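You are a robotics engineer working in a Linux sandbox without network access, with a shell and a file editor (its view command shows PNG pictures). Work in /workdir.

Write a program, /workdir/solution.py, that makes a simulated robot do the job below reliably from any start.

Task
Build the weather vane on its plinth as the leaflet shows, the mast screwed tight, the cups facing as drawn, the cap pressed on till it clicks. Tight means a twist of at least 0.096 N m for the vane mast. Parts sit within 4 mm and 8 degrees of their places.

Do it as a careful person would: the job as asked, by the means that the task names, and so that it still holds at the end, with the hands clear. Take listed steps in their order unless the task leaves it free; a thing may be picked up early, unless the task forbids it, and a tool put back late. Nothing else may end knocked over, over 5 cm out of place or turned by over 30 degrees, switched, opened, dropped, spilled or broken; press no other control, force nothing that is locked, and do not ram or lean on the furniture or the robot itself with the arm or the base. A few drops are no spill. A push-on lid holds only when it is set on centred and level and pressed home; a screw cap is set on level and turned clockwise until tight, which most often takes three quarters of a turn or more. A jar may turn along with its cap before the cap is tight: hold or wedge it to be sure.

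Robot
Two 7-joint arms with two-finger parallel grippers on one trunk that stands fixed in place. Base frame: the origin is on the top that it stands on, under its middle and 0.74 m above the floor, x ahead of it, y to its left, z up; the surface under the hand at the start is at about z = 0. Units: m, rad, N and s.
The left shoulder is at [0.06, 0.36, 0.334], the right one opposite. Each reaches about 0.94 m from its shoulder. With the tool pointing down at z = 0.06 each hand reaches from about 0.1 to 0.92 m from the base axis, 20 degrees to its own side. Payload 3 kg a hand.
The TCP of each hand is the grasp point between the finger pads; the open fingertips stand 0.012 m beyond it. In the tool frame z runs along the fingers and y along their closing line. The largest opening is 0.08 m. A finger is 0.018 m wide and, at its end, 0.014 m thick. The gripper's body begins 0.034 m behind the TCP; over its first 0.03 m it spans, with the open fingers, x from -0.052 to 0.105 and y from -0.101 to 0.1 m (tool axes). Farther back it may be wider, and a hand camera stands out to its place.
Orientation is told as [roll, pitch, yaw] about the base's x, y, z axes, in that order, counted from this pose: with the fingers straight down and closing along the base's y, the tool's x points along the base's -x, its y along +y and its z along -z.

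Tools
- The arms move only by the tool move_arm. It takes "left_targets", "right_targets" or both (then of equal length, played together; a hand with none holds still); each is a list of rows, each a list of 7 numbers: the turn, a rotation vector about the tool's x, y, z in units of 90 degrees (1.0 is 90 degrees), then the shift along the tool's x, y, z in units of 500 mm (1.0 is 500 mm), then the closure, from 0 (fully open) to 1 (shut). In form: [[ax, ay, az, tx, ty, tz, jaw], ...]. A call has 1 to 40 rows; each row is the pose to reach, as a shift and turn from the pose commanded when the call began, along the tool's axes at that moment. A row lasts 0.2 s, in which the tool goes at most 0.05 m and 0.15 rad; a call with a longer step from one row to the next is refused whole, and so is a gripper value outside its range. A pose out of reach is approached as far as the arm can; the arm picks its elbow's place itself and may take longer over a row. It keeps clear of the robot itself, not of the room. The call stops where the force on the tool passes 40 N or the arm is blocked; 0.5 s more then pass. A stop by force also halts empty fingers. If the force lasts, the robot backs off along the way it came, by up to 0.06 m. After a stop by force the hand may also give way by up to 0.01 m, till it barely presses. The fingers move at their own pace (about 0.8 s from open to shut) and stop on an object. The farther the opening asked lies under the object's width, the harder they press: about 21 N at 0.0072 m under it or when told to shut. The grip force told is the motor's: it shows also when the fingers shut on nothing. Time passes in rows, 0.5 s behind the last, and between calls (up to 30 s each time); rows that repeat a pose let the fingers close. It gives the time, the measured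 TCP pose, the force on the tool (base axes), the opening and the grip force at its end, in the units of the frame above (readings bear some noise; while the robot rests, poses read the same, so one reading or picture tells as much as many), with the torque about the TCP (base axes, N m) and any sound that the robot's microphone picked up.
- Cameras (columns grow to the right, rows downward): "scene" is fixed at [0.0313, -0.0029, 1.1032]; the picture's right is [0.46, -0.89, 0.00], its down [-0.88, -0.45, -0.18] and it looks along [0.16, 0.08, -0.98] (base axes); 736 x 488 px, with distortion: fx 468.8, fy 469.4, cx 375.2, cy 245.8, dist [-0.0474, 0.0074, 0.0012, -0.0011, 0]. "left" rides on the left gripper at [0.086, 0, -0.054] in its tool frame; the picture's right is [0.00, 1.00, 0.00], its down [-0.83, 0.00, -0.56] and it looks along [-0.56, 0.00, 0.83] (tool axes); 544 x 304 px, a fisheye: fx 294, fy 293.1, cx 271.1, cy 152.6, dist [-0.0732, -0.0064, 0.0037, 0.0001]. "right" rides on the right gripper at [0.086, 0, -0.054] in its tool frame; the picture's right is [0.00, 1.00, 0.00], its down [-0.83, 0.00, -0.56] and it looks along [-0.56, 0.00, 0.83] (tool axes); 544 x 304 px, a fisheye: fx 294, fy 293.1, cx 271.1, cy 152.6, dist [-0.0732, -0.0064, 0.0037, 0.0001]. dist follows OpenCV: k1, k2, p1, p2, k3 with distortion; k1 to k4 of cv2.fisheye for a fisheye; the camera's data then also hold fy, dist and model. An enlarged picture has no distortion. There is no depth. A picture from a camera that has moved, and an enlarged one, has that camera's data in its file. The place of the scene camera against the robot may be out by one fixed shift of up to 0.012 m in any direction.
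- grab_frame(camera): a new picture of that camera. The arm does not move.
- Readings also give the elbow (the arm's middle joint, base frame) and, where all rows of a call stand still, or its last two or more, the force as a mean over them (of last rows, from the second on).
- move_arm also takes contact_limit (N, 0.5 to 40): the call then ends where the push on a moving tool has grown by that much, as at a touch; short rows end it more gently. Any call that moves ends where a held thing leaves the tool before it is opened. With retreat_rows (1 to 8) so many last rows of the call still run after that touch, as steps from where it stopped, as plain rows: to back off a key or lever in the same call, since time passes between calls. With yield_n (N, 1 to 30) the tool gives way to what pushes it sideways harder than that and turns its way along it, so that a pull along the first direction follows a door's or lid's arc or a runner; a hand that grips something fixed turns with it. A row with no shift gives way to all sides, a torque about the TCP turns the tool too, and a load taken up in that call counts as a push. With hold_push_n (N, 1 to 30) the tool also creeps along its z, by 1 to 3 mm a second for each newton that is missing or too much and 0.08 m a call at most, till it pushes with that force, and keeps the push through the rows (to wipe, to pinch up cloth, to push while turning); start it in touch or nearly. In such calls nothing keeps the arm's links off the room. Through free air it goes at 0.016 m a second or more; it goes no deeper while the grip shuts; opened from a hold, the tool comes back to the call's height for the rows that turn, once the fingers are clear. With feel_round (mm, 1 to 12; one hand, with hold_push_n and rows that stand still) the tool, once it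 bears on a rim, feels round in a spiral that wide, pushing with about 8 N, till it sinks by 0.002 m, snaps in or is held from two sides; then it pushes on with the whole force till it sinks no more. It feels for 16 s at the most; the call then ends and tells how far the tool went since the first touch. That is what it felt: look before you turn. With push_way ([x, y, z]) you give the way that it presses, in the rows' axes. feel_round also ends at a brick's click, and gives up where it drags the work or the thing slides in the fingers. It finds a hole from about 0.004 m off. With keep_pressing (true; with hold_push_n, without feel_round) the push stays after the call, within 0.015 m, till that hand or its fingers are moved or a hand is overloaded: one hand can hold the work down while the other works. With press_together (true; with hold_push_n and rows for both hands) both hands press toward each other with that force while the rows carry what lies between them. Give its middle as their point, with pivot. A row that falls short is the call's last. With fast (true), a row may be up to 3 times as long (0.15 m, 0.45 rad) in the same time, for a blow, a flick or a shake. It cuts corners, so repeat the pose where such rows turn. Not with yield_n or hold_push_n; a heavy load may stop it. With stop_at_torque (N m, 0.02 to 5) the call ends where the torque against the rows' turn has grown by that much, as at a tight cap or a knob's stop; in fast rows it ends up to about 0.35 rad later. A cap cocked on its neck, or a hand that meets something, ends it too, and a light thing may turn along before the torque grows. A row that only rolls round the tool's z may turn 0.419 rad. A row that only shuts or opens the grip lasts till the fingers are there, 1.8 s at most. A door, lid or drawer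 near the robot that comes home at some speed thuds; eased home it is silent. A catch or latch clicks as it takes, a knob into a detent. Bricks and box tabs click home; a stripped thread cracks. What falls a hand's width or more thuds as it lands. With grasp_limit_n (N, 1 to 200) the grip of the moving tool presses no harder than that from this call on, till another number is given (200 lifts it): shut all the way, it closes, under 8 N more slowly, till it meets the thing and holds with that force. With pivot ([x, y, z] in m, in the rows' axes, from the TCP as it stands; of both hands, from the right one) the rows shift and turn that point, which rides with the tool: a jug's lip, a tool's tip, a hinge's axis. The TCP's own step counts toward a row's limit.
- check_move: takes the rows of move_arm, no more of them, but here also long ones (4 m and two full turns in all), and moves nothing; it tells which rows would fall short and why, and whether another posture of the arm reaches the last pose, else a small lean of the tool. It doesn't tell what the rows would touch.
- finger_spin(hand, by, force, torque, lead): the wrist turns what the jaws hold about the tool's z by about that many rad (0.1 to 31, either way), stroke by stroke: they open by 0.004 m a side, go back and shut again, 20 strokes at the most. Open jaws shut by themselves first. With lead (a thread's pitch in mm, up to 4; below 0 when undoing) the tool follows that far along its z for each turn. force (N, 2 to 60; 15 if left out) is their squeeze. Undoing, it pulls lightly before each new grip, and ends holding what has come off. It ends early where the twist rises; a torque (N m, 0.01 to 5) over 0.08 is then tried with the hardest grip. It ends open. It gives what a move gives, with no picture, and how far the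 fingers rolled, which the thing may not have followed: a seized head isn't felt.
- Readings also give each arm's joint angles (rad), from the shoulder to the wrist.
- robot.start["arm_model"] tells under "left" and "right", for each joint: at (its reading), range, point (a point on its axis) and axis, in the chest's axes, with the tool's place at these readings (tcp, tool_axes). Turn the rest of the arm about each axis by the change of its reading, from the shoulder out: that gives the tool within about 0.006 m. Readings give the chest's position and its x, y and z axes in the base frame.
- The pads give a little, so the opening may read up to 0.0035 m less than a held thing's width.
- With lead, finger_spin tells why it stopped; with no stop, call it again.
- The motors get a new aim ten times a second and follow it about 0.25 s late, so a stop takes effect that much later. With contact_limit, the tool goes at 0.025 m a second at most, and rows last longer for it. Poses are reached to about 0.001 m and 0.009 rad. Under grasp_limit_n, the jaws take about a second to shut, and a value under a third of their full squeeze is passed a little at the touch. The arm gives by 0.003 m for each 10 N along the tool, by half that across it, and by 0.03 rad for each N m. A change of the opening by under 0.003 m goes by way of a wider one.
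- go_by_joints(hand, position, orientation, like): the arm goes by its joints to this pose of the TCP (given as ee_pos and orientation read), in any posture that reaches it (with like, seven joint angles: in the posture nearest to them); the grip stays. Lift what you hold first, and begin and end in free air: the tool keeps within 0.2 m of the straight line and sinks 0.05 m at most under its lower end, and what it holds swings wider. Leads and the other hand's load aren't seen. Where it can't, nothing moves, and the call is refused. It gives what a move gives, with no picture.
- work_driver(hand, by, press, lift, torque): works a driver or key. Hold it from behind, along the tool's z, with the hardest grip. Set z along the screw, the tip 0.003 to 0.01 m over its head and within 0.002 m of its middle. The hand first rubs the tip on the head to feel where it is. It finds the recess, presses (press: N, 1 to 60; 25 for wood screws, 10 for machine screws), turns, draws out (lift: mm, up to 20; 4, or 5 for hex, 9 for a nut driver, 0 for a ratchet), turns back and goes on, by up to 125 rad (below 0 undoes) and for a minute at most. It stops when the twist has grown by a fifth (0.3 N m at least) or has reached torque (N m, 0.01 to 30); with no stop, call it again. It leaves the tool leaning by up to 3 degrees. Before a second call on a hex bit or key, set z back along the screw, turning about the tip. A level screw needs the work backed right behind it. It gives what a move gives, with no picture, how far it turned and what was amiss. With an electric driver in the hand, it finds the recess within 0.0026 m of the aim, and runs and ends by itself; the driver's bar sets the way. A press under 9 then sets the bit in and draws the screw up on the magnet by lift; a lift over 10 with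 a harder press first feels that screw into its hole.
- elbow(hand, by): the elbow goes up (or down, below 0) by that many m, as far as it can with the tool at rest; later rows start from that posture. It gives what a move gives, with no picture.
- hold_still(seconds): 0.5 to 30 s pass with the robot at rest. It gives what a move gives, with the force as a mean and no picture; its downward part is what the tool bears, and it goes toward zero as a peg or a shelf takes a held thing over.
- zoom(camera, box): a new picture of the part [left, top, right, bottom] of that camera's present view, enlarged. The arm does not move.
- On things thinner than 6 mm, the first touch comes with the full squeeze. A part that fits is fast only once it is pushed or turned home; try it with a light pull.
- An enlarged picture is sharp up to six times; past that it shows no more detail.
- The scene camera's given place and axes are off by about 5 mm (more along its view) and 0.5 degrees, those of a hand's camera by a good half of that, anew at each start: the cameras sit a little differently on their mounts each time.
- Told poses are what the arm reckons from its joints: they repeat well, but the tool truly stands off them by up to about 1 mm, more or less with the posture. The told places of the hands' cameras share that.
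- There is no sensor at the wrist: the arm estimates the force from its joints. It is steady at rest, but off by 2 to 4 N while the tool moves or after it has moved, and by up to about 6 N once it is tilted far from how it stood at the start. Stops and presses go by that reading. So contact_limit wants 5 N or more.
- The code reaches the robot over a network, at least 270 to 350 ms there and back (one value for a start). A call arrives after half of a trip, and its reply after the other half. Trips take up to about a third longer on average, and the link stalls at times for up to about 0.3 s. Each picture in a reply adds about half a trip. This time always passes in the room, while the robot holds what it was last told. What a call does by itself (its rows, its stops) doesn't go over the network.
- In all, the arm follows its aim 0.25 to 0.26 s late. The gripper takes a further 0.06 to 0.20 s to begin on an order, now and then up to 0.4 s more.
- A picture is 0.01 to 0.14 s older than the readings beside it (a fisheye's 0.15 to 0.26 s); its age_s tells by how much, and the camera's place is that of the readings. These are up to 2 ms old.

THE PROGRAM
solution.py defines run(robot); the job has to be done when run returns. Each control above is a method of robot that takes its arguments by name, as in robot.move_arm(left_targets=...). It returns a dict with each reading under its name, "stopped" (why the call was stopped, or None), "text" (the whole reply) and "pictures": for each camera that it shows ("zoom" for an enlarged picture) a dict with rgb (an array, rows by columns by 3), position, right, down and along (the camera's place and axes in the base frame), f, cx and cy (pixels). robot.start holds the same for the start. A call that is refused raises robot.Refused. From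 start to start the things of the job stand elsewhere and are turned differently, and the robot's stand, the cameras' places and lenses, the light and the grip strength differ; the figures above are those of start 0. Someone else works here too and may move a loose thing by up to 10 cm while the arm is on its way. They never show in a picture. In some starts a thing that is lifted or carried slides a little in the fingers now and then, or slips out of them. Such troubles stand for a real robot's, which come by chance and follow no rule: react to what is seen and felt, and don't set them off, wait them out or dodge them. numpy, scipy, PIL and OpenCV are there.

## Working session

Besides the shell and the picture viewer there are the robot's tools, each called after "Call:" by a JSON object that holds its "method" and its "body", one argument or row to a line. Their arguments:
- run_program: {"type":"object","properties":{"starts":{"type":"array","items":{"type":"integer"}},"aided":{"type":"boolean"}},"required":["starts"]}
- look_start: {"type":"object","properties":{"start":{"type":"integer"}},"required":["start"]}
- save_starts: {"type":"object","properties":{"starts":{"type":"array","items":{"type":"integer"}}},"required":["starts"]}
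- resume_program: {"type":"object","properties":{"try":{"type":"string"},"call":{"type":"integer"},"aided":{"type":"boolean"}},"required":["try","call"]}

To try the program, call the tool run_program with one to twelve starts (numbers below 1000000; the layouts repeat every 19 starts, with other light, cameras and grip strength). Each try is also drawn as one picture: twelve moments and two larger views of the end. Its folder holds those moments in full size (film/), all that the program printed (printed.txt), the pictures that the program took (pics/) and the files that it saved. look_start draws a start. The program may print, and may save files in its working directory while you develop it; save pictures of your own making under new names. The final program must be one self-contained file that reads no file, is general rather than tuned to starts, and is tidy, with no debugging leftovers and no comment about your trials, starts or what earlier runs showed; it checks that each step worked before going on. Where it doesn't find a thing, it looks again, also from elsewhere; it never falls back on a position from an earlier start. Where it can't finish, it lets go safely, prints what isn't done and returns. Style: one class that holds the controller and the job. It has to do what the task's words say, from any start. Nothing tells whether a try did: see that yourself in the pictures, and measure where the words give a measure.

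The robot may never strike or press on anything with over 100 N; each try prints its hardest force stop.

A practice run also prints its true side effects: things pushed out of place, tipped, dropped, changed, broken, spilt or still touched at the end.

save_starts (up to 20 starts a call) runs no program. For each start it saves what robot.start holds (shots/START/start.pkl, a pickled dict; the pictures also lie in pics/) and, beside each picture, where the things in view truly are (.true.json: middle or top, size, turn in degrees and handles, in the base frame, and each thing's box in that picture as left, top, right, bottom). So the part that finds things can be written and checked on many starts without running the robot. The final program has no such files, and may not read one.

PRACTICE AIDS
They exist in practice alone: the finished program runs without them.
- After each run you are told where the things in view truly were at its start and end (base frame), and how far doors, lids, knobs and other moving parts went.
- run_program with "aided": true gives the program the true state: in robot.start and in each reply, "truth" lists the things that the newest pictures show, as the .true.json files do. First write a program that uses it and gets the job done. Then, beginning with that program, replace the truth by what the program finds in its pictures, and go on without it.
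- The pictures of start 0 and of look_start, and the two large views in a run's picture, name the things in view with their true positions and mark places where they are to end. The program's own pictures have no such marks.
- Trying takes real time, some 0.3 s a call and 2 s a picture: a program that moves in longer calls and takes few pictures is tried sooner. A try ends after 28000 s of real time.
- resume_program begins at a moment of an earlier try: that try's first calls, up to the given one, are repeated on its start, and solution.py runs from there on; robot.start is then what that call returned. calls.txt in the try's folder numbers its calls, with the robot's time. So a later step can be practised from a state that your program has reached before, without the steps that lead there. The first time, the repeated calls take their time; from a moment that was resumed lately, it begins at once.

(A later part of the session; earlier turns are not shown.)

```bash
cd /workdir && cat dev/p1*.py dev/p2*.py
```

```text
"""Builds the weather vane kit on its plinth with two arms.

Every part has a small solid model.  Parts are found by colour and outline, and their poses are refined by laying
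the model's edges on enlarged pictures of the hand cameras.  One hand carries a part while the other one watches
it from the side until it is over its seat.  Lengths are metres, except in the models, which are in millimetres.
"""
import bisect
import functools
import heapq
import itertools
from types import SimpleNamespace as Record

import cv2
import numpy as np
from scipy.linalg import block_diag
from scipy.sparse.csgraph import dijkstra
from scipy.spatial import ConvexHull
from scipy.spatial.distance import cdist
from scipy.spatial.transform import Rotation

MM = 0.001
PI = np.pi
X, Y, Z = np.eye(3)


# ---------------------------------------------------------------------------------------------------- geometry

def rot(vector):
    return Rotation.from_rotvec(np.array(vector, float)).as_matrix()


def rotvec(matrix):
    return Rotation.from_matrix(matrix).as_rotvec()


def pose(position=(0, 0, 0), turn=np.eye(3)):
    T = np.eye(4)
    T[:3, :3], T[:3, 3] = turn, position
    return T


def inv(T):
    return pose(-T[:3, :3].T @ T[:3, 3], T[:3, :3].T)


def apply(T, points):
    return np.asarray(points) @ T[:3, :3].T + T[:3, 3]


def shifted(T, shift):
    return pose(T[:3, 3] + shift, T[:3, :3])


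def twisted(T, twist, about):
    """T shifted by twist[:3] and turned by twist[3:] about a point, all in the base frame."""
    turn = rot(twist[3:])
    return pose(about + twist[:3] + turn @ (T[:3, 3] - about), turn @ T[:3, :3])


def norm(vectors):
    return np.linalg.norm(vectors, axis=-1)


def unit(vectors):
    return vectors / (norm(vectors)[..., None] + 1e-12)


def angle(a, b):
    return np.arccos(np.clip(unit(a) @ unit(b), -1, 1))


def heading(vector):
    return np.arctan2(vector[1], vector[0])


def yawed(turn, position=(0, 0, 0)):
    return pose(position, rot(Z * turn))


def wrap(value, period=2 * PI):
    return (value + period / 2) % period - period / 2


def aligning(a, b):
    """The least rotation that takes the direction a to b."""
    axis = np.cross(a, b)
    return rot(unit(axis if norm(axis) > 1e-9 else np.cross(a, [0.6, 0.8, 0.0])) * angle(a, b))


def slack(shift, tilt, yaw, rise=None):
    """How far a thing may be off, in millimetres and degrees."""
    return np.concatenate([np.array([shift, shift, shift if rise is None else rise]) * MM,
                           np.radians([tilt, tilt, yaw])])


# ------------------------------------------------------------------------------------------------ solid models

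def box(x, y, z, bevel=0.0):
    """Corners of a box; each argument is a range or a width about zero."""
    spans = [s if np.ndim(s) else (-s / 2, s / 2) for s in (x, y, z)]
    corners = np.array(list(itertools.product(*[(a + bevel, b - bevel) for a, b in spans])))
    if not bevel:
        return corners
    ball = unit(np.array([v for v in itertools.product((-1, -0.42, 0, 0.42, 1), repeat=3) if np.abs(v).max() == 1]))
    return (corners[:, None] + bevel * ball).reshape(-1, 3)


def ring(radius, z, n=48):
    a = np.arange(n) * 2 * PI / n
    return np.stack([radius * np.cos(a), radius * np.sin(a), np.full(n, z)], 1)


def lathe(*profile):
    return np.concatenate([ring(radius, z) for radius, z in profile])


def drum(radius, low, high, bevel):
    return lathe((radius - bevel, low), (radius, low + bevel), (radius, high - bevel), (radius - bevel, high))


def plate(outline, thickness):
    return np.array([(x, y, z) for x, z in outline for y in (-thickness / 2, thickness / 2)])


def hole(x, length, width, z):
    """The rim of a rectangular hole in a face that looks up."""
    return np.array([(x + a * length / 2, b * width / 2, z) for a, b in ((-1, -1), (1, -1), (1, 1), (-1, 1))]), Z


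def around(items, count):
    """Copies of point sets or marks, turned evenly about z."""
    turns = [rot(Z * k * 2 * PI / count).T for k in range(count)]
    return [(item[0] @ R, item[1] @ R) if isinstance(item, tuple) else item @ R for R in turns for item in items]


def surface(hull, spacing):
    """Points spread over a convex hull, its corners first."""
    random = np.random.default_rng(0)
    faces = hull.points[hull.simplices]
    areas = norm(np.cross(faces[:, 1] - faces[:, 0], faces[:, 2] - faces[:, 0]))
    chosen = random.choice(len(faces), int(4 * areas.sum() / spacing ** 2), p=areas / areas.sum())
    inner = np.einsum('nk,nkj->nj', random.dirichlet((0.5, 0.5, 0.5), len(chosen)), faces[chosen])
    points = np.concatenate([hull.points[hull.vertices], inner])
    return points[np.unique((points / spacing).round(), axis=0, return_index=True)[1]]


def model(solids, marks=(), spacing=5, **facts):
    """A union of convex solids with lines drawn on it, as planes, edges and points on its surface."""
    m = Record(solids=[], planes=[], ends=[], normals=[], sharp=[], points=np.zeros((0, 3)), **facts)
    for points in solids:
        hull = ConvexHull(points * MM)
        m.solids.append(hull.points[hull.vertices])
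        m.planes.append(np.unique(hull.equations.round(7), axis=0))
        m.points = np.concatenate([m.points, surface(hull, spacing * MM)])
        faces = hull.equations[:, :3]
        for i, k in itertools.product(range(len(faces)), range(3)):
            j = hull.neighbors[i, k]
            bend = faces[i] @ faces[j]
            if i < j and bend < 0.99999:
                m.ends.append(hull.points[np.delete(hull.simplices[i], k)])
                m.normals.append((faces[i], faces[j]))
                m.sharp.append(bend < 0.85)
    for loop, normal in marks:
        for a, b in zip(loop, np.roll(loop, -1, 0)) if len(loop) > 2 else [loop]:
            m.ends.append(np.array([a, b]) * MM)
            m.normals.append((normal, normal))
            m.sharp.append(True)
    m.ends, m.normals, m.sharp = np.array(m.ends), np.array(m.normals), np.array(m.sharp)
    m.corners = np.concatenate(m.solids) if solids else m.ends.reshape(-1, 3)
    m.middle = (m.corners.min(0) + m.corners.max(0)) / 2
    m.radius = norm(m.corners - m.middle).max()
    return m


# ----------------------------------------------------------------------------------------------------- the kit

HALF = range(0, 91, 10)


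def grips(points, closing, width, cost=0.0, leans=range(-90, 91, 10), back=0):
    """Tool poses that put the middle of the pads on the points, leaning about the closing line by so many degrees."""
    down = X if closing is Z else unit(closing * closing[2] - Z)
    result = []
    for point, lean, side in itertools.product(points, leans, (1, -1)):
        along = rot(closing * np.radians(lean)) @ down
        turn = np.stack([np.cross(side * closing, along), side * closing, along], 1)
        result.append(Record(T=pose((point - (3 + back) * along) * MM, turn), width=width * MM, cost=cost))
    return result


def edge_grips(point, closing, width, thickness, cost=1.5):
    """Grips on the edges of a plate that lies flat, with the fingertips just short of what it lies on."""
    result = grips([point], closing, width, cost, (-90, -80, -70, -60, -45, -30, 30, 45, 60, 70, 80, 90))
    for grip in result:
        across, _, along = grip.T[:3, :3].T
        side = np.sign(along[1])
        shift = -9 * (along + across * np.clip(2 * side * across[1], -1, 1))
        shift[1] = side * (thickness / 2 - 1 - 9 * (abs(along[1]) + abs(across[1])))
        grip.T = shifted(grip.T, shift * MM)
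    return result


def turns(count, flips=False):
    """The poses in which a part looks the same; one that flips turns over about the height given."""
    result = [yawed(k * 2 * PI / count) for k in range(count)]
    return result + [pose(Z * 2 * flips * MM, rot(X * PI)) @ T for T in result] if flips else result


def part_model(solids, marks=(), same=(np.eye(4),), rests=(-Z,), peg=0, grips=(), spacing=5, dyed=None):
    """A part's model.  Its stances are, for each way to rest, the turns about the upright that look unlike."""
    m = model(solids, marks, spacing, same=same, rests=unit(np.array(rests)), peg=peg * MM, grips=grips, stances=[])
    m.dyed, m.body = m.solids[:dyed], part_model(solids[:-1]) if peg else m
    for rest in m.rests:
        alike = sum(rest @ T[:3, :3] @ rest > 0.99 for T in same)
        yaws = np.radians(np.arange(0, 360 / alike, 5 if m.radius > 0.06 else 15)) if alike < 12 else [0]
        m.stances.append([rot(Z * yaw) @ aligning(rest, -Z) for yaw in yaws])
    return m


def bores(height):
    return [(ring(4.2, height + 0.01), Z), (ring(4.2, -0.01), -Z)]


def tab(length, width, depth):
    return np.concatenate([box(length, width, (1.1 - depth, 0.2)), box(length - 1.6, width - 1.6, (-depth, 0))])


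def cone_of_cup(*profile):
    return lathe(*profile) @ rot(Y * PI / 2).T + 25 * Z


def build_kit():
    """The parts.  Each has its origin where it rests on its seat, and z up as built.

    `peg` is how far it reaches into its seat, and `rests` are its own directions that can point down on a table.
    """
    rose = [(np.array([a + (0.4,), b + (0.4,)]), Z) for a, b in
            (((0, 0), (17.2, 17.2)), ((17.2, 17.2), (45, 0)), ((17.2, -17.2), (45, 0)))]
    flat, aside = [-Z, Y, -Y], np.array([-0.21, 0.91, -0.36])
    return {
        'plinth': part_model([box(130, 130, (-24.5, 0)), lathe((3, 0), (3, 10.3), (2.1, 11.2))],
                        [(ring(45.2, 0.4, 96), Z)] + around(rose + [hole(53, 6.4, 26.4, 0)], 4),
                       same=turns(4), spacing=7),
        'mast': part_model([drum(10, 0, 84.5, 0.8), lathe((3, 84.5), (3, 190.5), (2, 192))],
                      same=turns(12), rests=[-Z, X], spacing=4, dyed=1,
                      grips=grips([(0, 0, 173)], Y, 6, leans=[0]) + grips([(0, 0, 72)], Y, 20, 1.5)),
        'tile': part_model([box(40, 6, (0, 36), 1.1), tab(26, 6, 11)], same=turns(2), rests=flat, peg=11,
                      grips=grips([(0, 0, 25)], X, 40, 0.3) + edge_grips((0, 0, 25), X, 40, 6)
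                      + grips([(x, 0, 26) for x in (-9, 9)], Y, 6)),
        'bead': part_model([drum(9, 0, 14, 1.5)], bores(14), same=turns(12, 7), rests=[-Z, X], peg=0,
                      grips=grips([(0, 0, 11)], Y, 18, 0, HALF) + grips([(0, 0, 7)], Y, 18, 0.5, HALF, 2)),
        'shaft': part_model([box(200, 12, (5, 16)), drum(12, 0, 20, 1)],
                       [hole(80, 20.5, 4.5, 16), hole(-80, 20.5, 4.5, 16)] + bores(20), same=turns(2),
                       rests=[-Z, Y], peg=0,
                       grips=grips([(0, 0, 12)], Y, 24) + grips([(x, 0, 12) for x in (-45, 45)], Y, 12, 3)
                       + grips([(0, 0, 10)], Z, 20, 3, range(0, 360, 10))),
        'fin': part_model([plate([(-30, 0), (26, 0), (4, 38), (-45, 38)], 4), tab(20, 4, 10)], same=turns(1),
                     rests=flat, peg=10, grips=grips([(-3, 0, 23)], Y, 4) + grips([(-25, 0, 29)], Y, 4, 2)
                     + edge_grips((-15, 0, 22), np.array([0.9, 0, 0.436]), 47, 4)
                     + edge_grips((-21, 0, 19), Z, 38, 4, 3)),
        'head': part_model([plate([(-18, 0), (42, 0), (42, 1.7), (-18, 32)], 4), tab(20, 4, 10)], same=turns(1),
                      rests=flat, peg=10, grips=grips([(-3, 0, 15)], Y, 4) + grips([(-10, 0, 21)], Y, 4, 1)
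                      + edge_grips((12, 0, 16.4), np.array([0.887, 0, -0.461]), 68, 4)),
        'spacer': part_model([drum(7, 0, 42, 0.5)], bores(42), same=turns(12, 21), rests=[-Z, X], peg=0,
                        grips=grips([(0, 0, 37)], Y, 14, 0, HALF) + grips([(0, 0, 28)], Y, 14, 0.5, HALF, 3)),
        'cross': part_model([box(152, 16, (0, 10)), box(16, 152, (0, 10)), drum(12, 0, 22, 1)],
                       around([hole(66, 8.4, 8.4, 10)], 4) + bores(22), same=turns(4), rests=[-Z, Z], peg=0,
                       grips=grips([(0, 0, 21)], unit(X + Y), 24) + grips([(0, 0, 21)], Y, 24)
                       + grips([(42, 0, 7)], Y, 16, 3, range(0, 360, 10))),
        'cup': part_model([cone_of_cup((14, -16), (21, 16), (20.1, 16.6)), box(14, 14, (0, 10)), tab(8, 8, 9)],
                     same=turns(1), rests=[-Z, X, -X, aside, aside * (1, -1, 1)], peg=9,
                     grips=grips([(0, 0, 25)], X, 33, 0.7, range(-130, 131, 10), back=14)
                     + [grip for roll in (0, -0.35, 0.35, -0.7, 0.7)
                        for grip in grips([(-6, 0, 25)], rot(X * roll) @ Y, 36, abs(roll), range(-135, 136, 15))]),
        'cap': part_model([lathe((9, 0), (9, 14.5), (7.5, 16.2), (5, 17.4), (1, 18))], same=turns(12), rests=[-Z, X, Z],
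                     peg=0, grips=grips([(0, 0, 13)], Y, 18, 0, HALF) + grips([(0, 0, 10)], Y, 18, 0.5, HALF, 2)),
    }


KIT = build_kit()

# What stands round the plinth, counted from the board's top under its middle: the board with its label, the table near
# it, points on the leaflet that leans behind it, and how much room the arms have ahead and to the left.
PLINTH_HEIGHT, BOARD_HEIGHT = 24.5 * MM, 19 * MM
BOARD = model([box((-132, 210), 836, (-19, 0))], spacing=50)
BOARD_RIM = np.concatenate([np.linspace(a, b, 100) for a, b in BOARD.ends if a[2] == b[2] == 0])
LABEL = model([box((-126, -104), 112, (0, 0.5))], spacing=50)
TABLE = model([box((-230, 215), 1120, (-38, -19))], spacing=100)
LEAFLET = np.array([(0.235 + z / 4, y, z) for z in np.arange(-0.01, 0.26, 0.015) for y in np.linspace(-0.22, 0.22, 31)])
ROOM = np.array([0.415, 0.635])

# The edges of a fully open finger that its own hand's camera sees, in the tool's frame.
FINGER_EDGES = np.array([[(9, 43, -6.2), (9, 48, -6.2)], [(-9, 41.5, -5.95), (-9, 47.5, -5.95)],
                         [(-8, 48.56, -6), (8, 48.56, -6)], [(9, 49.4, -5), (9, 49.36, 6)],
                         [(9, 54.35, -5), (9, 54.24, 6)], [(9, 42, 8.9), (9, 52, 8.9)],
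                         [(-9, 48.28, -7), (-9, 53.44, -17)], [(9, 56.02, -7), (9, 64.79, -20)],
                         [(9, 48.28, -7), (9, 56.92, -20)]])
OPEN_FINGERS = model([], [(edge * (1, side, 1), unit(X - Z)) for edge in FINGER_EDGES for side in (1, -1)])


@functools.lru_cache(maxsize=None)
def hand_model(opening):
    """The hand as boxes in the tool's frame, for an opening in whole millimetres."""
    half = opening / 2
    fingers = [box(18, (half, half + 14.5), (-6, 12)), box(20, (half + 8, half + 22), (-20, -6)),
               box(22, (half + 6, half + 27), (-34, -20))]
    body = [box(40, 202, (-50, -34)), box(52, 206, (-100, -50)), box(44, 206, (-150, -100)), box(88, 88, (-160, -108)),
            box((-53, -26), 34, (-80, -42)), box((72, 92), 32, (-60, -41)), box((68, 108), 32, (-82, -50)),
            box((25, 70), 16, (-104, -63))]
    m = model(fingers + [finger * (1, -1, 1) for finger in fingers] + body, spacing=8)
    m.boxes = np.array([bounds(solid) for solid in m.solids])
    return m


def bounds(points):
    """The middle and the half sizes of the box round the points."""
    return (points.min(0) + points.max(0)) / 2, (points.max(0) - points.min(0)) / 2
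```

```bash
cd /workdir && cat dev/p3*.py dev/p4*.py dev/p5*.py
```

```text
# ----------------------------------------------------------------------------------- laying models on pictures

def make_view(rgb, T, f, cx, cy):
    """A picture without distortion; T is the camera's pose (x to the right, y down, z along the view)."""
    return Record(rgb=rgb, smooth=cv2.GaussianBlur(rgb.astype(np.float32), (0, 0), 0.9), T=T, f=f,
                  centre=np.array([cx, cy]), size=np.array(rgb.shape[1::-1]), slack=None)


def project(view, points):
    local = apply(inv(view.T), points)
    return view.f * local[..., :2] / np.maximum(local[..., 2:], 1e-3) + view.centre


def back_project(view, pixels, height):
    rays = np.insert((np.asarray(pixels, float) - view.centre) / view.f, 2, 1, axis=-1) @ view.T[:3, :3].T
    return view.T[:3, 3] + rays * (height - view.T[2, 3]) / rays[..., 2:]


def hidden(eye, points, things, grow=-0.15 * MM):
    """Which of the points the things hide from the eye."""
    result = np.zeros(len(points), bool)
    for thing in things:
        back = inv(thing.T)
        start, local = apply(back, eye), apply(back, points)
        rays = unit(local - start)
        near = np.flatnonzero(norm(np.cross(thing.model.middle - start, rays)) < thing.model.radius + grow)
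        for planes in thing.model.planes if len(near) else ():
            height = planes[:, :3] @ start + planes[:, 3] - grow
            if height.max() < 0.02:  # the camera's own housing
                continue
            rate = (local[near] - start) @ planes[:, :3].T
            cut = -height / np.where(np.abs(rate) < 1e-12, 1e-12, rate)
            enter = np.where(rate < 0, cut, 0).max(1)
            result[near] |= enter < np.where(rate >= 0, cut, 1).min(1).clip(max=1)
    return result


def edge_points(view, thing, others=(), count=350):
    """Points on the visible edges of a thing: their places, pixels, and the edges' normals in the picture."""
    m, eye = thing.model, view.T[:3, 3]
    facing = np.einsum('ek,ejk->ej', unit(apply(inv(thing.T), eye) - m.ends.mean(1)), m.normals)
    outline = (facing[:, 0] > 0) != (facing[:, 1] > 0)
    chosen = outline | (m.sharp & (facing.min(1) > 0.08))
    ends = apply(thing.T, m.ends[chosen])
    pixels = project(view, ends)
    lengths = norm(pixels[:, 1] - pixels[:, 0]).clip(1e-6, 3000)
    lengths /= np.sqrt(np.maximum(1, lengths / 40))  # a long straight edge tells less than its length suggests
    total = np.cumsum(lengths)
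    stations = np.arange(1.0, total[-1], max(2.0, total[-1] / (3 * count))) if len(total) else np.zeros(0)
    index = np.searchsorted(total, stations)
    share = ((total[index] - stations) / lengths[index])[:, None]
    points = ends[index, 0] * share + ends[index, 1] * (1 - share)
    normals = unit(pixels[index, 1] - pixels[index, 0])[:, ::-1] * (1, -1)
    at = project(view, points)
    keep = np.flatnonzero((at > 4).all(1) & (at < view.size - 5).all(1) & ((points - eye) @ view.T[:3, 2] > 0.02))
    keep = keep[~hidden(eye, points[keep], [thing]) & ~hidden(eye, points[keep], others, 0.2 * MM)]
    keep = keep[np.linspace(0, len(keep) - 1, min(count, len(keep))).astype(int)]
    return points[keep], at[keep], normals[keep]


def edge_strength(view, pixels, normals, reach):
    """How marked an edge is (0 to 1) at each whole-pixel step along the normals."""
    steps = np.arange(-reach - 1, reach + 2)[None, :, None]
    profile = 0
    for side in (-1.5, 0, 1.5):
        grid = (pixels + side * normals[:, ::-1] * (1, -1))[:, None] + steps * normals[:, None]
        profile = profile + cv2.remap(view.smooth, grid.astype(np.float32), None, cv2.INTER_LINEAR,
                                      borderMode=cv2.BORDER_REPLICATE) / 3
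    slope = norm(profile[:, 2:] - profile[:, :-2]) / (profile[:, 1:-1].mean(2) + 40)
    return slope / (slope + 0.08)


def nearest_edge(strength, expected, spread):
    """The offset and strength of the edge that best suits the expected offset, for each point."""
    reach = strength.shape[1] // 2
    left, middle, right = strength[:, :-2], strength[:, 1:-1], strength[:, 2:]
    slopes = [s / (1 - s) for s in (left, middle, right)]
    offsets = np.arange(1 - reach, reach) + np.clip(
        0.5 * (slopes[0] - slopes[2]) / (slopes[0] - 2 * slopes[1] + slopes[2] - 1e-9), -0.5, 0.5)
    peaks = np.where((middle >= left) & (middle > right) & (middle > 0.2), middle, 0)
    best = (peaks ** 2 * np.exp(-0.5 * ((offsets - expected[:, None]) / spread) ** 2)).argmax(1)
    rows = np.arange(len(best))
    return offsets[rows, best], peaks[rows, best]


def fit(views, things, others=(), search=True):
    """Moves the things so that their edges lie on those in the views.

    thing.slack and view.slack (None for a fixed camera) tell how far each may be off, as a shift and a turn along
    its `axes` or those of the base.  Each thing gets its new pose T and its `match`, the share of its edges found.
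    """
    movers = list(things) + [view for view in views if view.slack is not None]
    scales = block_diag(*(np.kron(np.eye(2), getattr(mover, 'axes', np.eye(3))) * mover.slack for mover in movers))
    first = [mover.T for mover in movers]
    pivots = [apply(thing.T, getattr(thing, 'pivot', thing.model.middle)) for thing in things]
    pivots += [pivots[0]] * (len(movers) - len(things))
    state = np.zeros(len(scales))
    for stage in range(0 if search else 1, 4):
        rows, samples, owners = [], [], []
        for view, (k, thing) in itertools.product(views, enumerate(things)):
            points, pixels, normals = edge_points(view, thing, [t for t in (*things, *others) if t is not thing])
            if not len(points):
                continue
            depth = (points - view.T[:3, 3]) @ view.T[:3, 2]
            lean = -((pixels - view.centre) * normals).sum(1, keepdims=True) / view.f
            gain = np.hstack([normals, lean]) @ view.T[:3, :3].T * (view.f / depth)[:, None]
            row = np.zeros((len(points), len(state)))
            for j, mover in enumerate(movers):
                if mover is thing or mover is view:
                    lever = points - pivots[j] - (scales @ state)[6 * j:6 * j + 3]
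                    row[:, 6 * j:6 * j + 6] = np.hstack([gain, np.cross(lever, gain)]) * (1 if j == k else -1)
            rows.append(row @ scales)
            samples.append((view, pixels, normals, np.maximum(0.6, 0.08 * MM * view.f / depth)))
            owners.append(np.full(len(points), k))
        if not rows:
            for thing in things:
                thing.match = 0.0
            return
        J, owners, noise = np.concatenate(rows), np.concatenate(owners), np.concatenate([s[3] for s in samples])
        reach = int(np.clip(2.5 * np.percentile(norm(J), 90), 8, 110)) if stage == 0 else 10
        strength = np.concatenate([edge_strength(*sample[:3], reach) for sample in samples])
        step = sample_step(J, strength) if stage == 0 else np.zeros(len(state))
        for spread in (3.5, 2.5, 2.0, 1.5) if stage < 2 else (2.0, 1.5):
            offsets, peaks = nearest_edge(strength, J @ step, spread * noise[:, None] / 0.6)
            weights = peaks ** 2 / (1 + ((offsets - J @ step) / (spread * noise)) ** 2) ** 2 / (8 * noise ** 2)
            step = np.linalg.solve(J.T * weights @ J + np.eye(len(state)), J.T @ (weights * offsets) - state)
        state += step
        for j, mover in enumerate(movers):
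            mover.T = twisted(first[j], (scales @ state)[6 * j:6 * j + 6], pivots[j])
    found = (np.abs(offsets - J @ step) < 2.5 * noise) * np.clip((peaks - 0.15) / 0.2, 0, 1)
    for k, thing in enumerate(things):
        thing.match = float(found[owners == k].mean()) if k in owners else 0.0


def sample_step(J, strength):
    """The step (in units of the slack) that puts the most points on edges, by sampling from coarse to fine."""
    random = np.random.default_rng(0)
    every = max(1, len(J) // 350)
    J, strength = J[::every].astype(np.float32), strength[::every].astype(np.float32)
    reach = strength.shape[1] // 2
    base = np.arange(len(J))[:, None] * strength.shape[1] + reach
    best, width = np.zeros((1, J.shape[1])), 1.0
    scale = np.median(norm(J))
    while True:
        blur = max(1.0, 0.3 * width * scale)
        span = 2 * int(blur / 2) + 1
        wide = cv2.GaussianBlur(cv2.dilate(strength, np.ones((1, span))), (0, 0), blur, sigmaY=0.01).ravel()
        trials = np.concatenate([best, best[random.integers(len(best), size=1500)]
                                 + width * random.standard_normal((1500, J.shape[1]))])
        offsets = np.rint(J @ trials.T.astype(np.float32)).astype(int).clip(-reach, reach)
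        scores = wide[base + offsets].mean(0) - 0.002 * (trials ** 2).sum(1)
        best = trials[np.argsort(-scores)[:40]]
        if width * scale < 2:
            return best[0]
        width *= 0.55


# ------------------------------------------------------------------------------------------------------ an arm

def make_arm(told, chest):
    axes = unit(np.array(told['axis']))
    return Record(at=np.array(told['at']), low=np.array(told['range'])[:, 0], high=np.array(told['range'])[:, 1],
                  points=np.array(told['point']) + chest, axes=axes, spins=np.cross(np.eye(3), axes[:, None]),
                  tool=pose(told['tcp'] + chest, rot(rotvec(np.array(told['tool_axes']).T))))


def forward(arm, q):
    """For rows of joint angles: the tool's poses, and a point on each joint's axis and its direction."""
    turn, shift = np.tile(np.eye(3), (len(q), 1, 1)), np.zeros((len(q), 3))
    points, axes = np.zeros((2, len(q), 7, 3))
    for i, spin in enumerate(arm.spins):
        points[:, i], axes[:, i] = turn @ arm.points[i] + shift, turn @ arm.axes[i]
        by = (q[:, i] - arm.at[i])[:, None, None]
        turn = turn @ (np.eye(3) + np.sin(by) * spin + (1 - np.cos(by)) * (spin @ spin))
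        shift = points[:, i] - turn @ arm.points[i]
    T = np.tile(np.eye(4), (len(q), 1, 1))
    T[:, :3, :3], T[:, :3, 3] = turn, shift
    return T @ arm.tool, points, axes


def inverse(arm, goals, seeds=None):
    """Postures with the elbow up for the tool's poses, and how awkward each is (infinite if out of reach)."""
    goals = np.array(goals).reshape(-1, 4, 4)
    if seeds is None:
        way = heading((goals[:, :3, 3] - 0.1 * goals[:, :3, 2] - arm.points[0]).T)
        yaw = np.arctan2(-goals[:, 1, 0] - goals[:, 0, 1], goals[:, 1, 1] - goals[:, 0, 0])
        middle = (arm.low[6] + arm.high[6]) / 2
        seeds = np.tile([0, 0, 0, 2.3, 0, 0.9, 0], (len(goals), 1))
        seeds[:, 0], seeds[:, 6] = arm.axes[0, 2] * way, wrap(arm.axes[0, 2] * (way - yaw) - middle) + middle
    q = np.array(np.broadcast_to(seeds, (len(goals), 7)))
    for step in range(30):
        T, points, axes = forward(arm, q)
        error = np.hstack([goals[:, :3, 3] - T[:, :3, 3],
                           0.3 * rotvec(goals[:, :3, :3] @ T[:, :3, :3].transpose(0, 2, 1))])
        J = np.concatenate([np.cross(axes, T[:, None, :3, 3] - points), 0.3 * axes], 2)
        square = J.transpose(0, 2, 1) @ J
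        drift = -q * (0, 0, 0.4, 0, 0.1, 0, 0) + np.maximum(0, arm.low + 0.3 - q) - np.maximum(0, q - arm.high + 0.3)
        drift *= step < 24
        rest = error[..., None] - J.transpose(0, 2, 1) @ drift[..., None]
        change = drift + (J @ np.linalg.solve(square + 1e-4 * np.eye(6), rest))[..., 0]
        q = np.clip(q + change / np.maximum(1, np.abs(change).max(1, keepdims=True) / 0.35), arm.low, arm.high)
    room = np.minimum(q - arm.low, arm.high - q) - (0.2, 0.2, 0.2, 0.07, 0.2, 0.15, 0.4)
    agility = np.sqrt(np.linalg.eigvalsh(square)[:, 0].clip(0))
    cost = (np.maximum(0, 1 - room / 0.2) ** 2).sum(1) + q ** 2 @ (0, 0, 1, 0, 0.15, 0, 0)
    cost += 0.0015 / (agility + 1e-3) ** 2
    good = (norm(error) < 5e-4) & (room.min(1) > 0) & (np.abs(q[:, 2]) < 0.7) & (agility > 0.03)
    return q, np.where(good, cost, np.inf)


def links(arm, q):
    """For rows of joint angles: the tool's poses, and balls (x, y, z, radius) round the links from the foot up."""
    T, points, axes = forward(arm, q)
    shoulder, upper, elbow, wrist = points[:, 1], points[:, 2], points[:, 3], points[:, 5]
    fore = axes[:, 4] * np.sign(((wrist - elbow) * axes[:, 4]).sum(1, keepdims=True))
    balls = [(shoulder - Z * drop, radius) for drop, radius in ((0.3, 0.085), (0.22, 0.072), (0.15, 0.068), (0.08, 0.07))]
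    balls += [(shoulder + (upper - shoulder) * share, 0.068) for share in (0.25, 0.5, 0.75)]
    for side in (1, -1):
        balls += [(shoulder + side * 0.068 * axes[:, 1], 0.066), (elbow + side * 0.05 * axes[:, 3], 0.066)]
    balls += [(wrist - back * fore, 0.062) for back in (0.34, 0.27, 0.2)]
    balls += [(wrist - back * fore + arm.axes[0, 2] * out * axes[:, 5], radius)
              for back, out, radius in ((0.15, 0.05, 0.045), (0.08, 0.075, 0.04), (0, 0.075, 0.055))]
    balls += [(wrist, 0.058)] + [(T[:, :3, 3] - back * T[:, :3, 2], 0.05) for back in (0.18, 0.25)]
    return T, np.stack([np.insert(centre, 3, radius, axis=1) for centre, radius in balls], 1)


def box_gap(T, boxes, balls):
    """The least distance between boxes that ride with the tool and some balls."""
    local = (balls[:, :3] - T[:3, 3]) @ T[:3, :3]
    middle, half = bounds(np.concatenate([boxes[:, 0] - boxes[:, 1], boxes[:, 0] + boxes[:, 1]]))
    near = (np.abs(local - middle) - half).max(1) < balls[:, 3] + 0.03
    gaps = norm(np.maximum(np.abs(local[near, None] - boxes[:, 0]) - boxes[:, 1], 0)) - balls[near, 3:]
    return gaps.min(initial=0.03)


def as_balls(points, radius=0.0):
    return np.insert(np.asarray(points, float).reshape(-1, 3), 3, radius, axis=1)


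# ---------------------------------------------------------------------------------------------- finding things

# Lightness, red less green and green less blue, as logarithms counted from the board's colour; then their spreads.
COLOURS = {'board': ((-0.06, -0.01, -0.01), (0.15, 0.035, 0.035)), 'black': ((-0.8, 0.02, 0.0), (0.3, 0.04, 0.04)),
           'white': ((0.5, 0.06, 0.05), (0.3, 0.045, 0.055)), 'wood': ((0.15, 0.16, 0.28), (0.4, 0.06, 0.08)),
           'brown': ((-0.12, 0.34, 0.25), (0.25, 0.05, 0.06)), 'red': ((-0.25, 0.85, 0.08), (0.5, 0.25, 0.08)),
           'yellow': ((-0.2, 0.22, 0.95), (0.6, 0.07, 0.22)), 'blue': ((-0.3, -0.24, -0.42), (0.4, 0.08, 0.13)),
           'green': ((-0.25, -0.42, 0.38), (0.5, 0.13, 0.13))}
RIM = np.ones((9, 9), np.uint8)


def lies_over(thing, points):
    """Which of the points are straight over the thing's bounding box."""
    middle, half = bounds(thing.model.corners)
    return (np.abs(apply(inv(thing.T), points) - middle) < half)[..., :2].all(-1)


def classify(view, board, wide=False):
    """Gives the view a map for each colour, and `open`: the pixels over the board or, if wide, the table round it."""
    places = back_project(view, np.stack(np.meshgrid(*map(np.arange, view.size)), 2), board.T[2, 3])
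    inner = lies_over(board, places)
    outer = lies_over(Record(model=TABLE, T=board.T), places) & ~inner & wide
    view.open, logs = np.uint8(inner | outer), np.log(view.smooth + 10)
    for region in inner, outer:
        logs[region] -= np.median(logs[region], 0) if region.any() else 0
    shade = logs @ np.float32([[1 / 3, 1, 0], [1 / 3, -1, 1], [1 / 3, 0, -1]])
    light = cv2.medianBlur(np.uint8(128 + 100 * (shade[..., 0] * view.open).clip(-1, 1)), 121)
    shade[..., 0] -= ((light - 128.0) / 100).clip(-0.4, 0.2)
    odds = np.array([(1 + (((shade - mean) / spread) ** 2).sum(2) / 10) ** -7 / spread.prod()
                     for mean, spread in np.float32(list(COLOURS.values()))])
    view.maps = dict(zip(COLOURS, odds / odds.sum(0)))
    glare, pale = view.smooth[..., :2].min(2) > 235, view.smooth[..., 2] > 222
    view.maps['white'][glare], view.maps['wood'][glare] = pale[glare], ~pale[glare]


def cover(view, T, solids):
    """The silhouette of some solids with a margin, and the pixel at its top left."""
    outlines = [project(view, apply(T, solid)).clip(-300, 850) for solid in solids
                if apply(inv(view.T) @ T, solid)[:, 2].min() > 0.03]
    corners = np.concatenate(outlines or [[(0, 0)]]).astype(int)
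    low, high = corners.min(0) - 6, corners.max(0) + 7
    mask = np.zeros((high - low)[::-1], np.uint8)
    for outline in outlines:
        cv2.fillConvexPoly(mask, cv2.convexHull(np.int32((outline - low) * 8)), 1, shift=3)
    return mask, low


def window(image, corner, size):
    """A part of an image, with zeros beyond its border."""
    return cv2.warpAffine(image, np.float32([[1, 0, -corner[0]], [0, 1, -corner[1]]]), tuple(map(int, size)))


def blot(view, thing):
    """Marks the pixels of a known thing as telling nothing about any other."""
    mask, corner = cover(view, thing.T, thing.model.solids)
    view.open &= 1 - window(cv2.dilate(mask, RIM[:4, :4]), -corner, view.size)


def overlap(view, colour, mask, corner, reach=(0, 0)):
    """For shifts of a silhouette: the area in it that has the colour, and the area that tells for or against it."""
    frame = corner - reach, np.add(mask.shape[::-1], np.multiply(reach, 2))
    shown = np.float32(window(view.open, *frame))
    tint = window(view.maps[colour], *frame) * shown
    inside, visible, beside = [cv2.matchTemplate(image, np.float32(template), cv2.TM_CCORR) / (mask.sum() + 1) for
                               image, template in ((tint, mask), (shown, mask), (tint, cv2.dilate(mask, RIM) - mask))]
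    return inside, visible + 0.8 * beside


def agreement(views, thing):
    """How well the colours in the views bear out a thing's pose (0 to 1), and in how many views' worth it shows."""
    inside, shown = np.sum([overlap(view, thing.colour, *cover(view, thing.T, thing.model.dyed)) for view in views], 0)
    return inside.item() / (shown.item() + 0.1), shown.item()


def showing(m, turn):
    """The model of what shows of a resting part: if it stands, its peg may be in a holder."""
    return m.body if turn[2, 2] > 0.9 else m


def guesses(view, thing, ground):
    """For each patch of the thing's colour and each way to rest, the poses that explain the patch best."""
    m = thing.model
    middle, half = bounds(np.concatenate(m.dyed))

    def resting(pixel, stance):
        point = back_project(view, pixel, 0.04)
        for _ in range(2):
            point = back_project(view, pixel, ground(point) + ((middle - m.corners) @ stance[2]).max())
        return point

    patches = cv2.morphologyEx(np.uint8(view.maps[thing.colour] > 0.5) & view.open, cv2.MORPH_CLOSE, RIM[:5, :5])
    for left, top, width, height, area in cv2.connectedComponentsWithStats(patches)[2][1:]:
        centre = np.array([left + width / 2, top + height / 2])
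        span = 2 * norm(half) * view.f / norm(back_project(view, centre, 0.02) - view.T[:3, 3])
        for stances in m.stances if np.hypot(width, height) > 0.3 * span else ():
            point, solids, scored = resting(centre, stances[0]), showing(m, stances[0]).dyed, []
            for stance in stances:
                mask, corner = cover(view, pose(point - stance @ middle, stance), solids)
                if area > 0.25 * mask.sum():
                    reach = np.abs(np.subtract(mask.shape[::-1], (width + 12, height + 12))) // 2 + 4
                    inside, shown = overlap(view, thing.colour, mask, corner, reach)
                    _, score, _, at = cv2.minMaxLoc(inside / np.maximum(shown, 0.7))
                    scored.append((score, centre + at - reach, stance))
            for score, pixel, stance in heapq.nlargest(3, scored, key=lambda item: item[0]):
                if score > 0.3:
                    yield pose(resting(pixel, stance) - stance @ middle, stance)


def tumbled(views, thing, start):
    """The poses near a given one, but turned any way, that suit the colours best: for a thing that leans on others."""
    def placed(T):
        return Record(model=thing.model, colour=thing.colour, T=T)

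    random, best = np.random.default_rng(0), [start]
    views = heapq.nlargest(5, views, key=lambda view: agreement([view], placed(start))[1] * random.uniform(0.7, 1))
    for count, shift, turn in (150, 10, 0), (900, 2, 2), (400, 4, 0.3), (300, 2.5, 0.15), (300, 1.2, 0.07):
        twists = random.normal(0, [shift * MM] * 3 + [turn] * 3, (count, 6))
        best += [twisted(T, twist, apply(T, thing.model.middle)) for T, twist in zip(itertools.cycle(best), twists)]
        best = heapq.nlargest(8, best, key=lambda T: agreement(views, placed(T))[0])
    return best


def gap_between(m, first, second):
    """How far two poses of a model differ: the least shift of a corner that takes one to the other."""
    return min(norm(apply(first @ same, m.corners[::7]) - apply(second, m.corners[::7])).max() for same in m.same)


def find(views, thing, others, ground, likely=(), any_way=False):
    """The best pose of a thing in the views by colours and edges, as a record with a score."""
    def candidate(T, leeway=None):
        return Record(model=showing(thing.model, T), colour=thing.colour, T=T, slack=leeway)

    def belief(T):
        return agreement(views, candidate(T))[0] * (1 if T[2, 2] > 0.9 else 0.9)

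    def sources():
        yield likely
        poses = [T for view in views for T in guesses(view, thing, ground)]
        yield poses
        if any_way and poses:
            yield tumbled(views, thing, max(poses, key=belief))

    best = Record(score=0)
    for poses in sources():
        tried = []
        for T in sorted(poses, key=belief, reverse=True):
            if len(tried) > 8 or belief(T) < max(0.25, 0.8 * best.score):
                break
            if all(gap_between(thing.model, T, other) > 2 * MM + 0.1 * thing.model.radius for other in tried):
                tried.append(T)
                for leeway, trust in (slack(2.5, 0.4, 6, 1), 1), (slack(3, 5, 6, 3), 0.8):
                    trial = candidate(T, leeway)
                    fit([view for view in views if agreement([view], trial)[1] > 0.2], [trial], others)
                    trial.score = trust * trial.match * belief(trial.T); TRIED.append(trial)
                    best = max(best, trial, key=lambda trial: trial.score)
                    if best.score > 0.6:
                        break
        if best.score > 0.6:
            break
    return best
TRIED=[]
```

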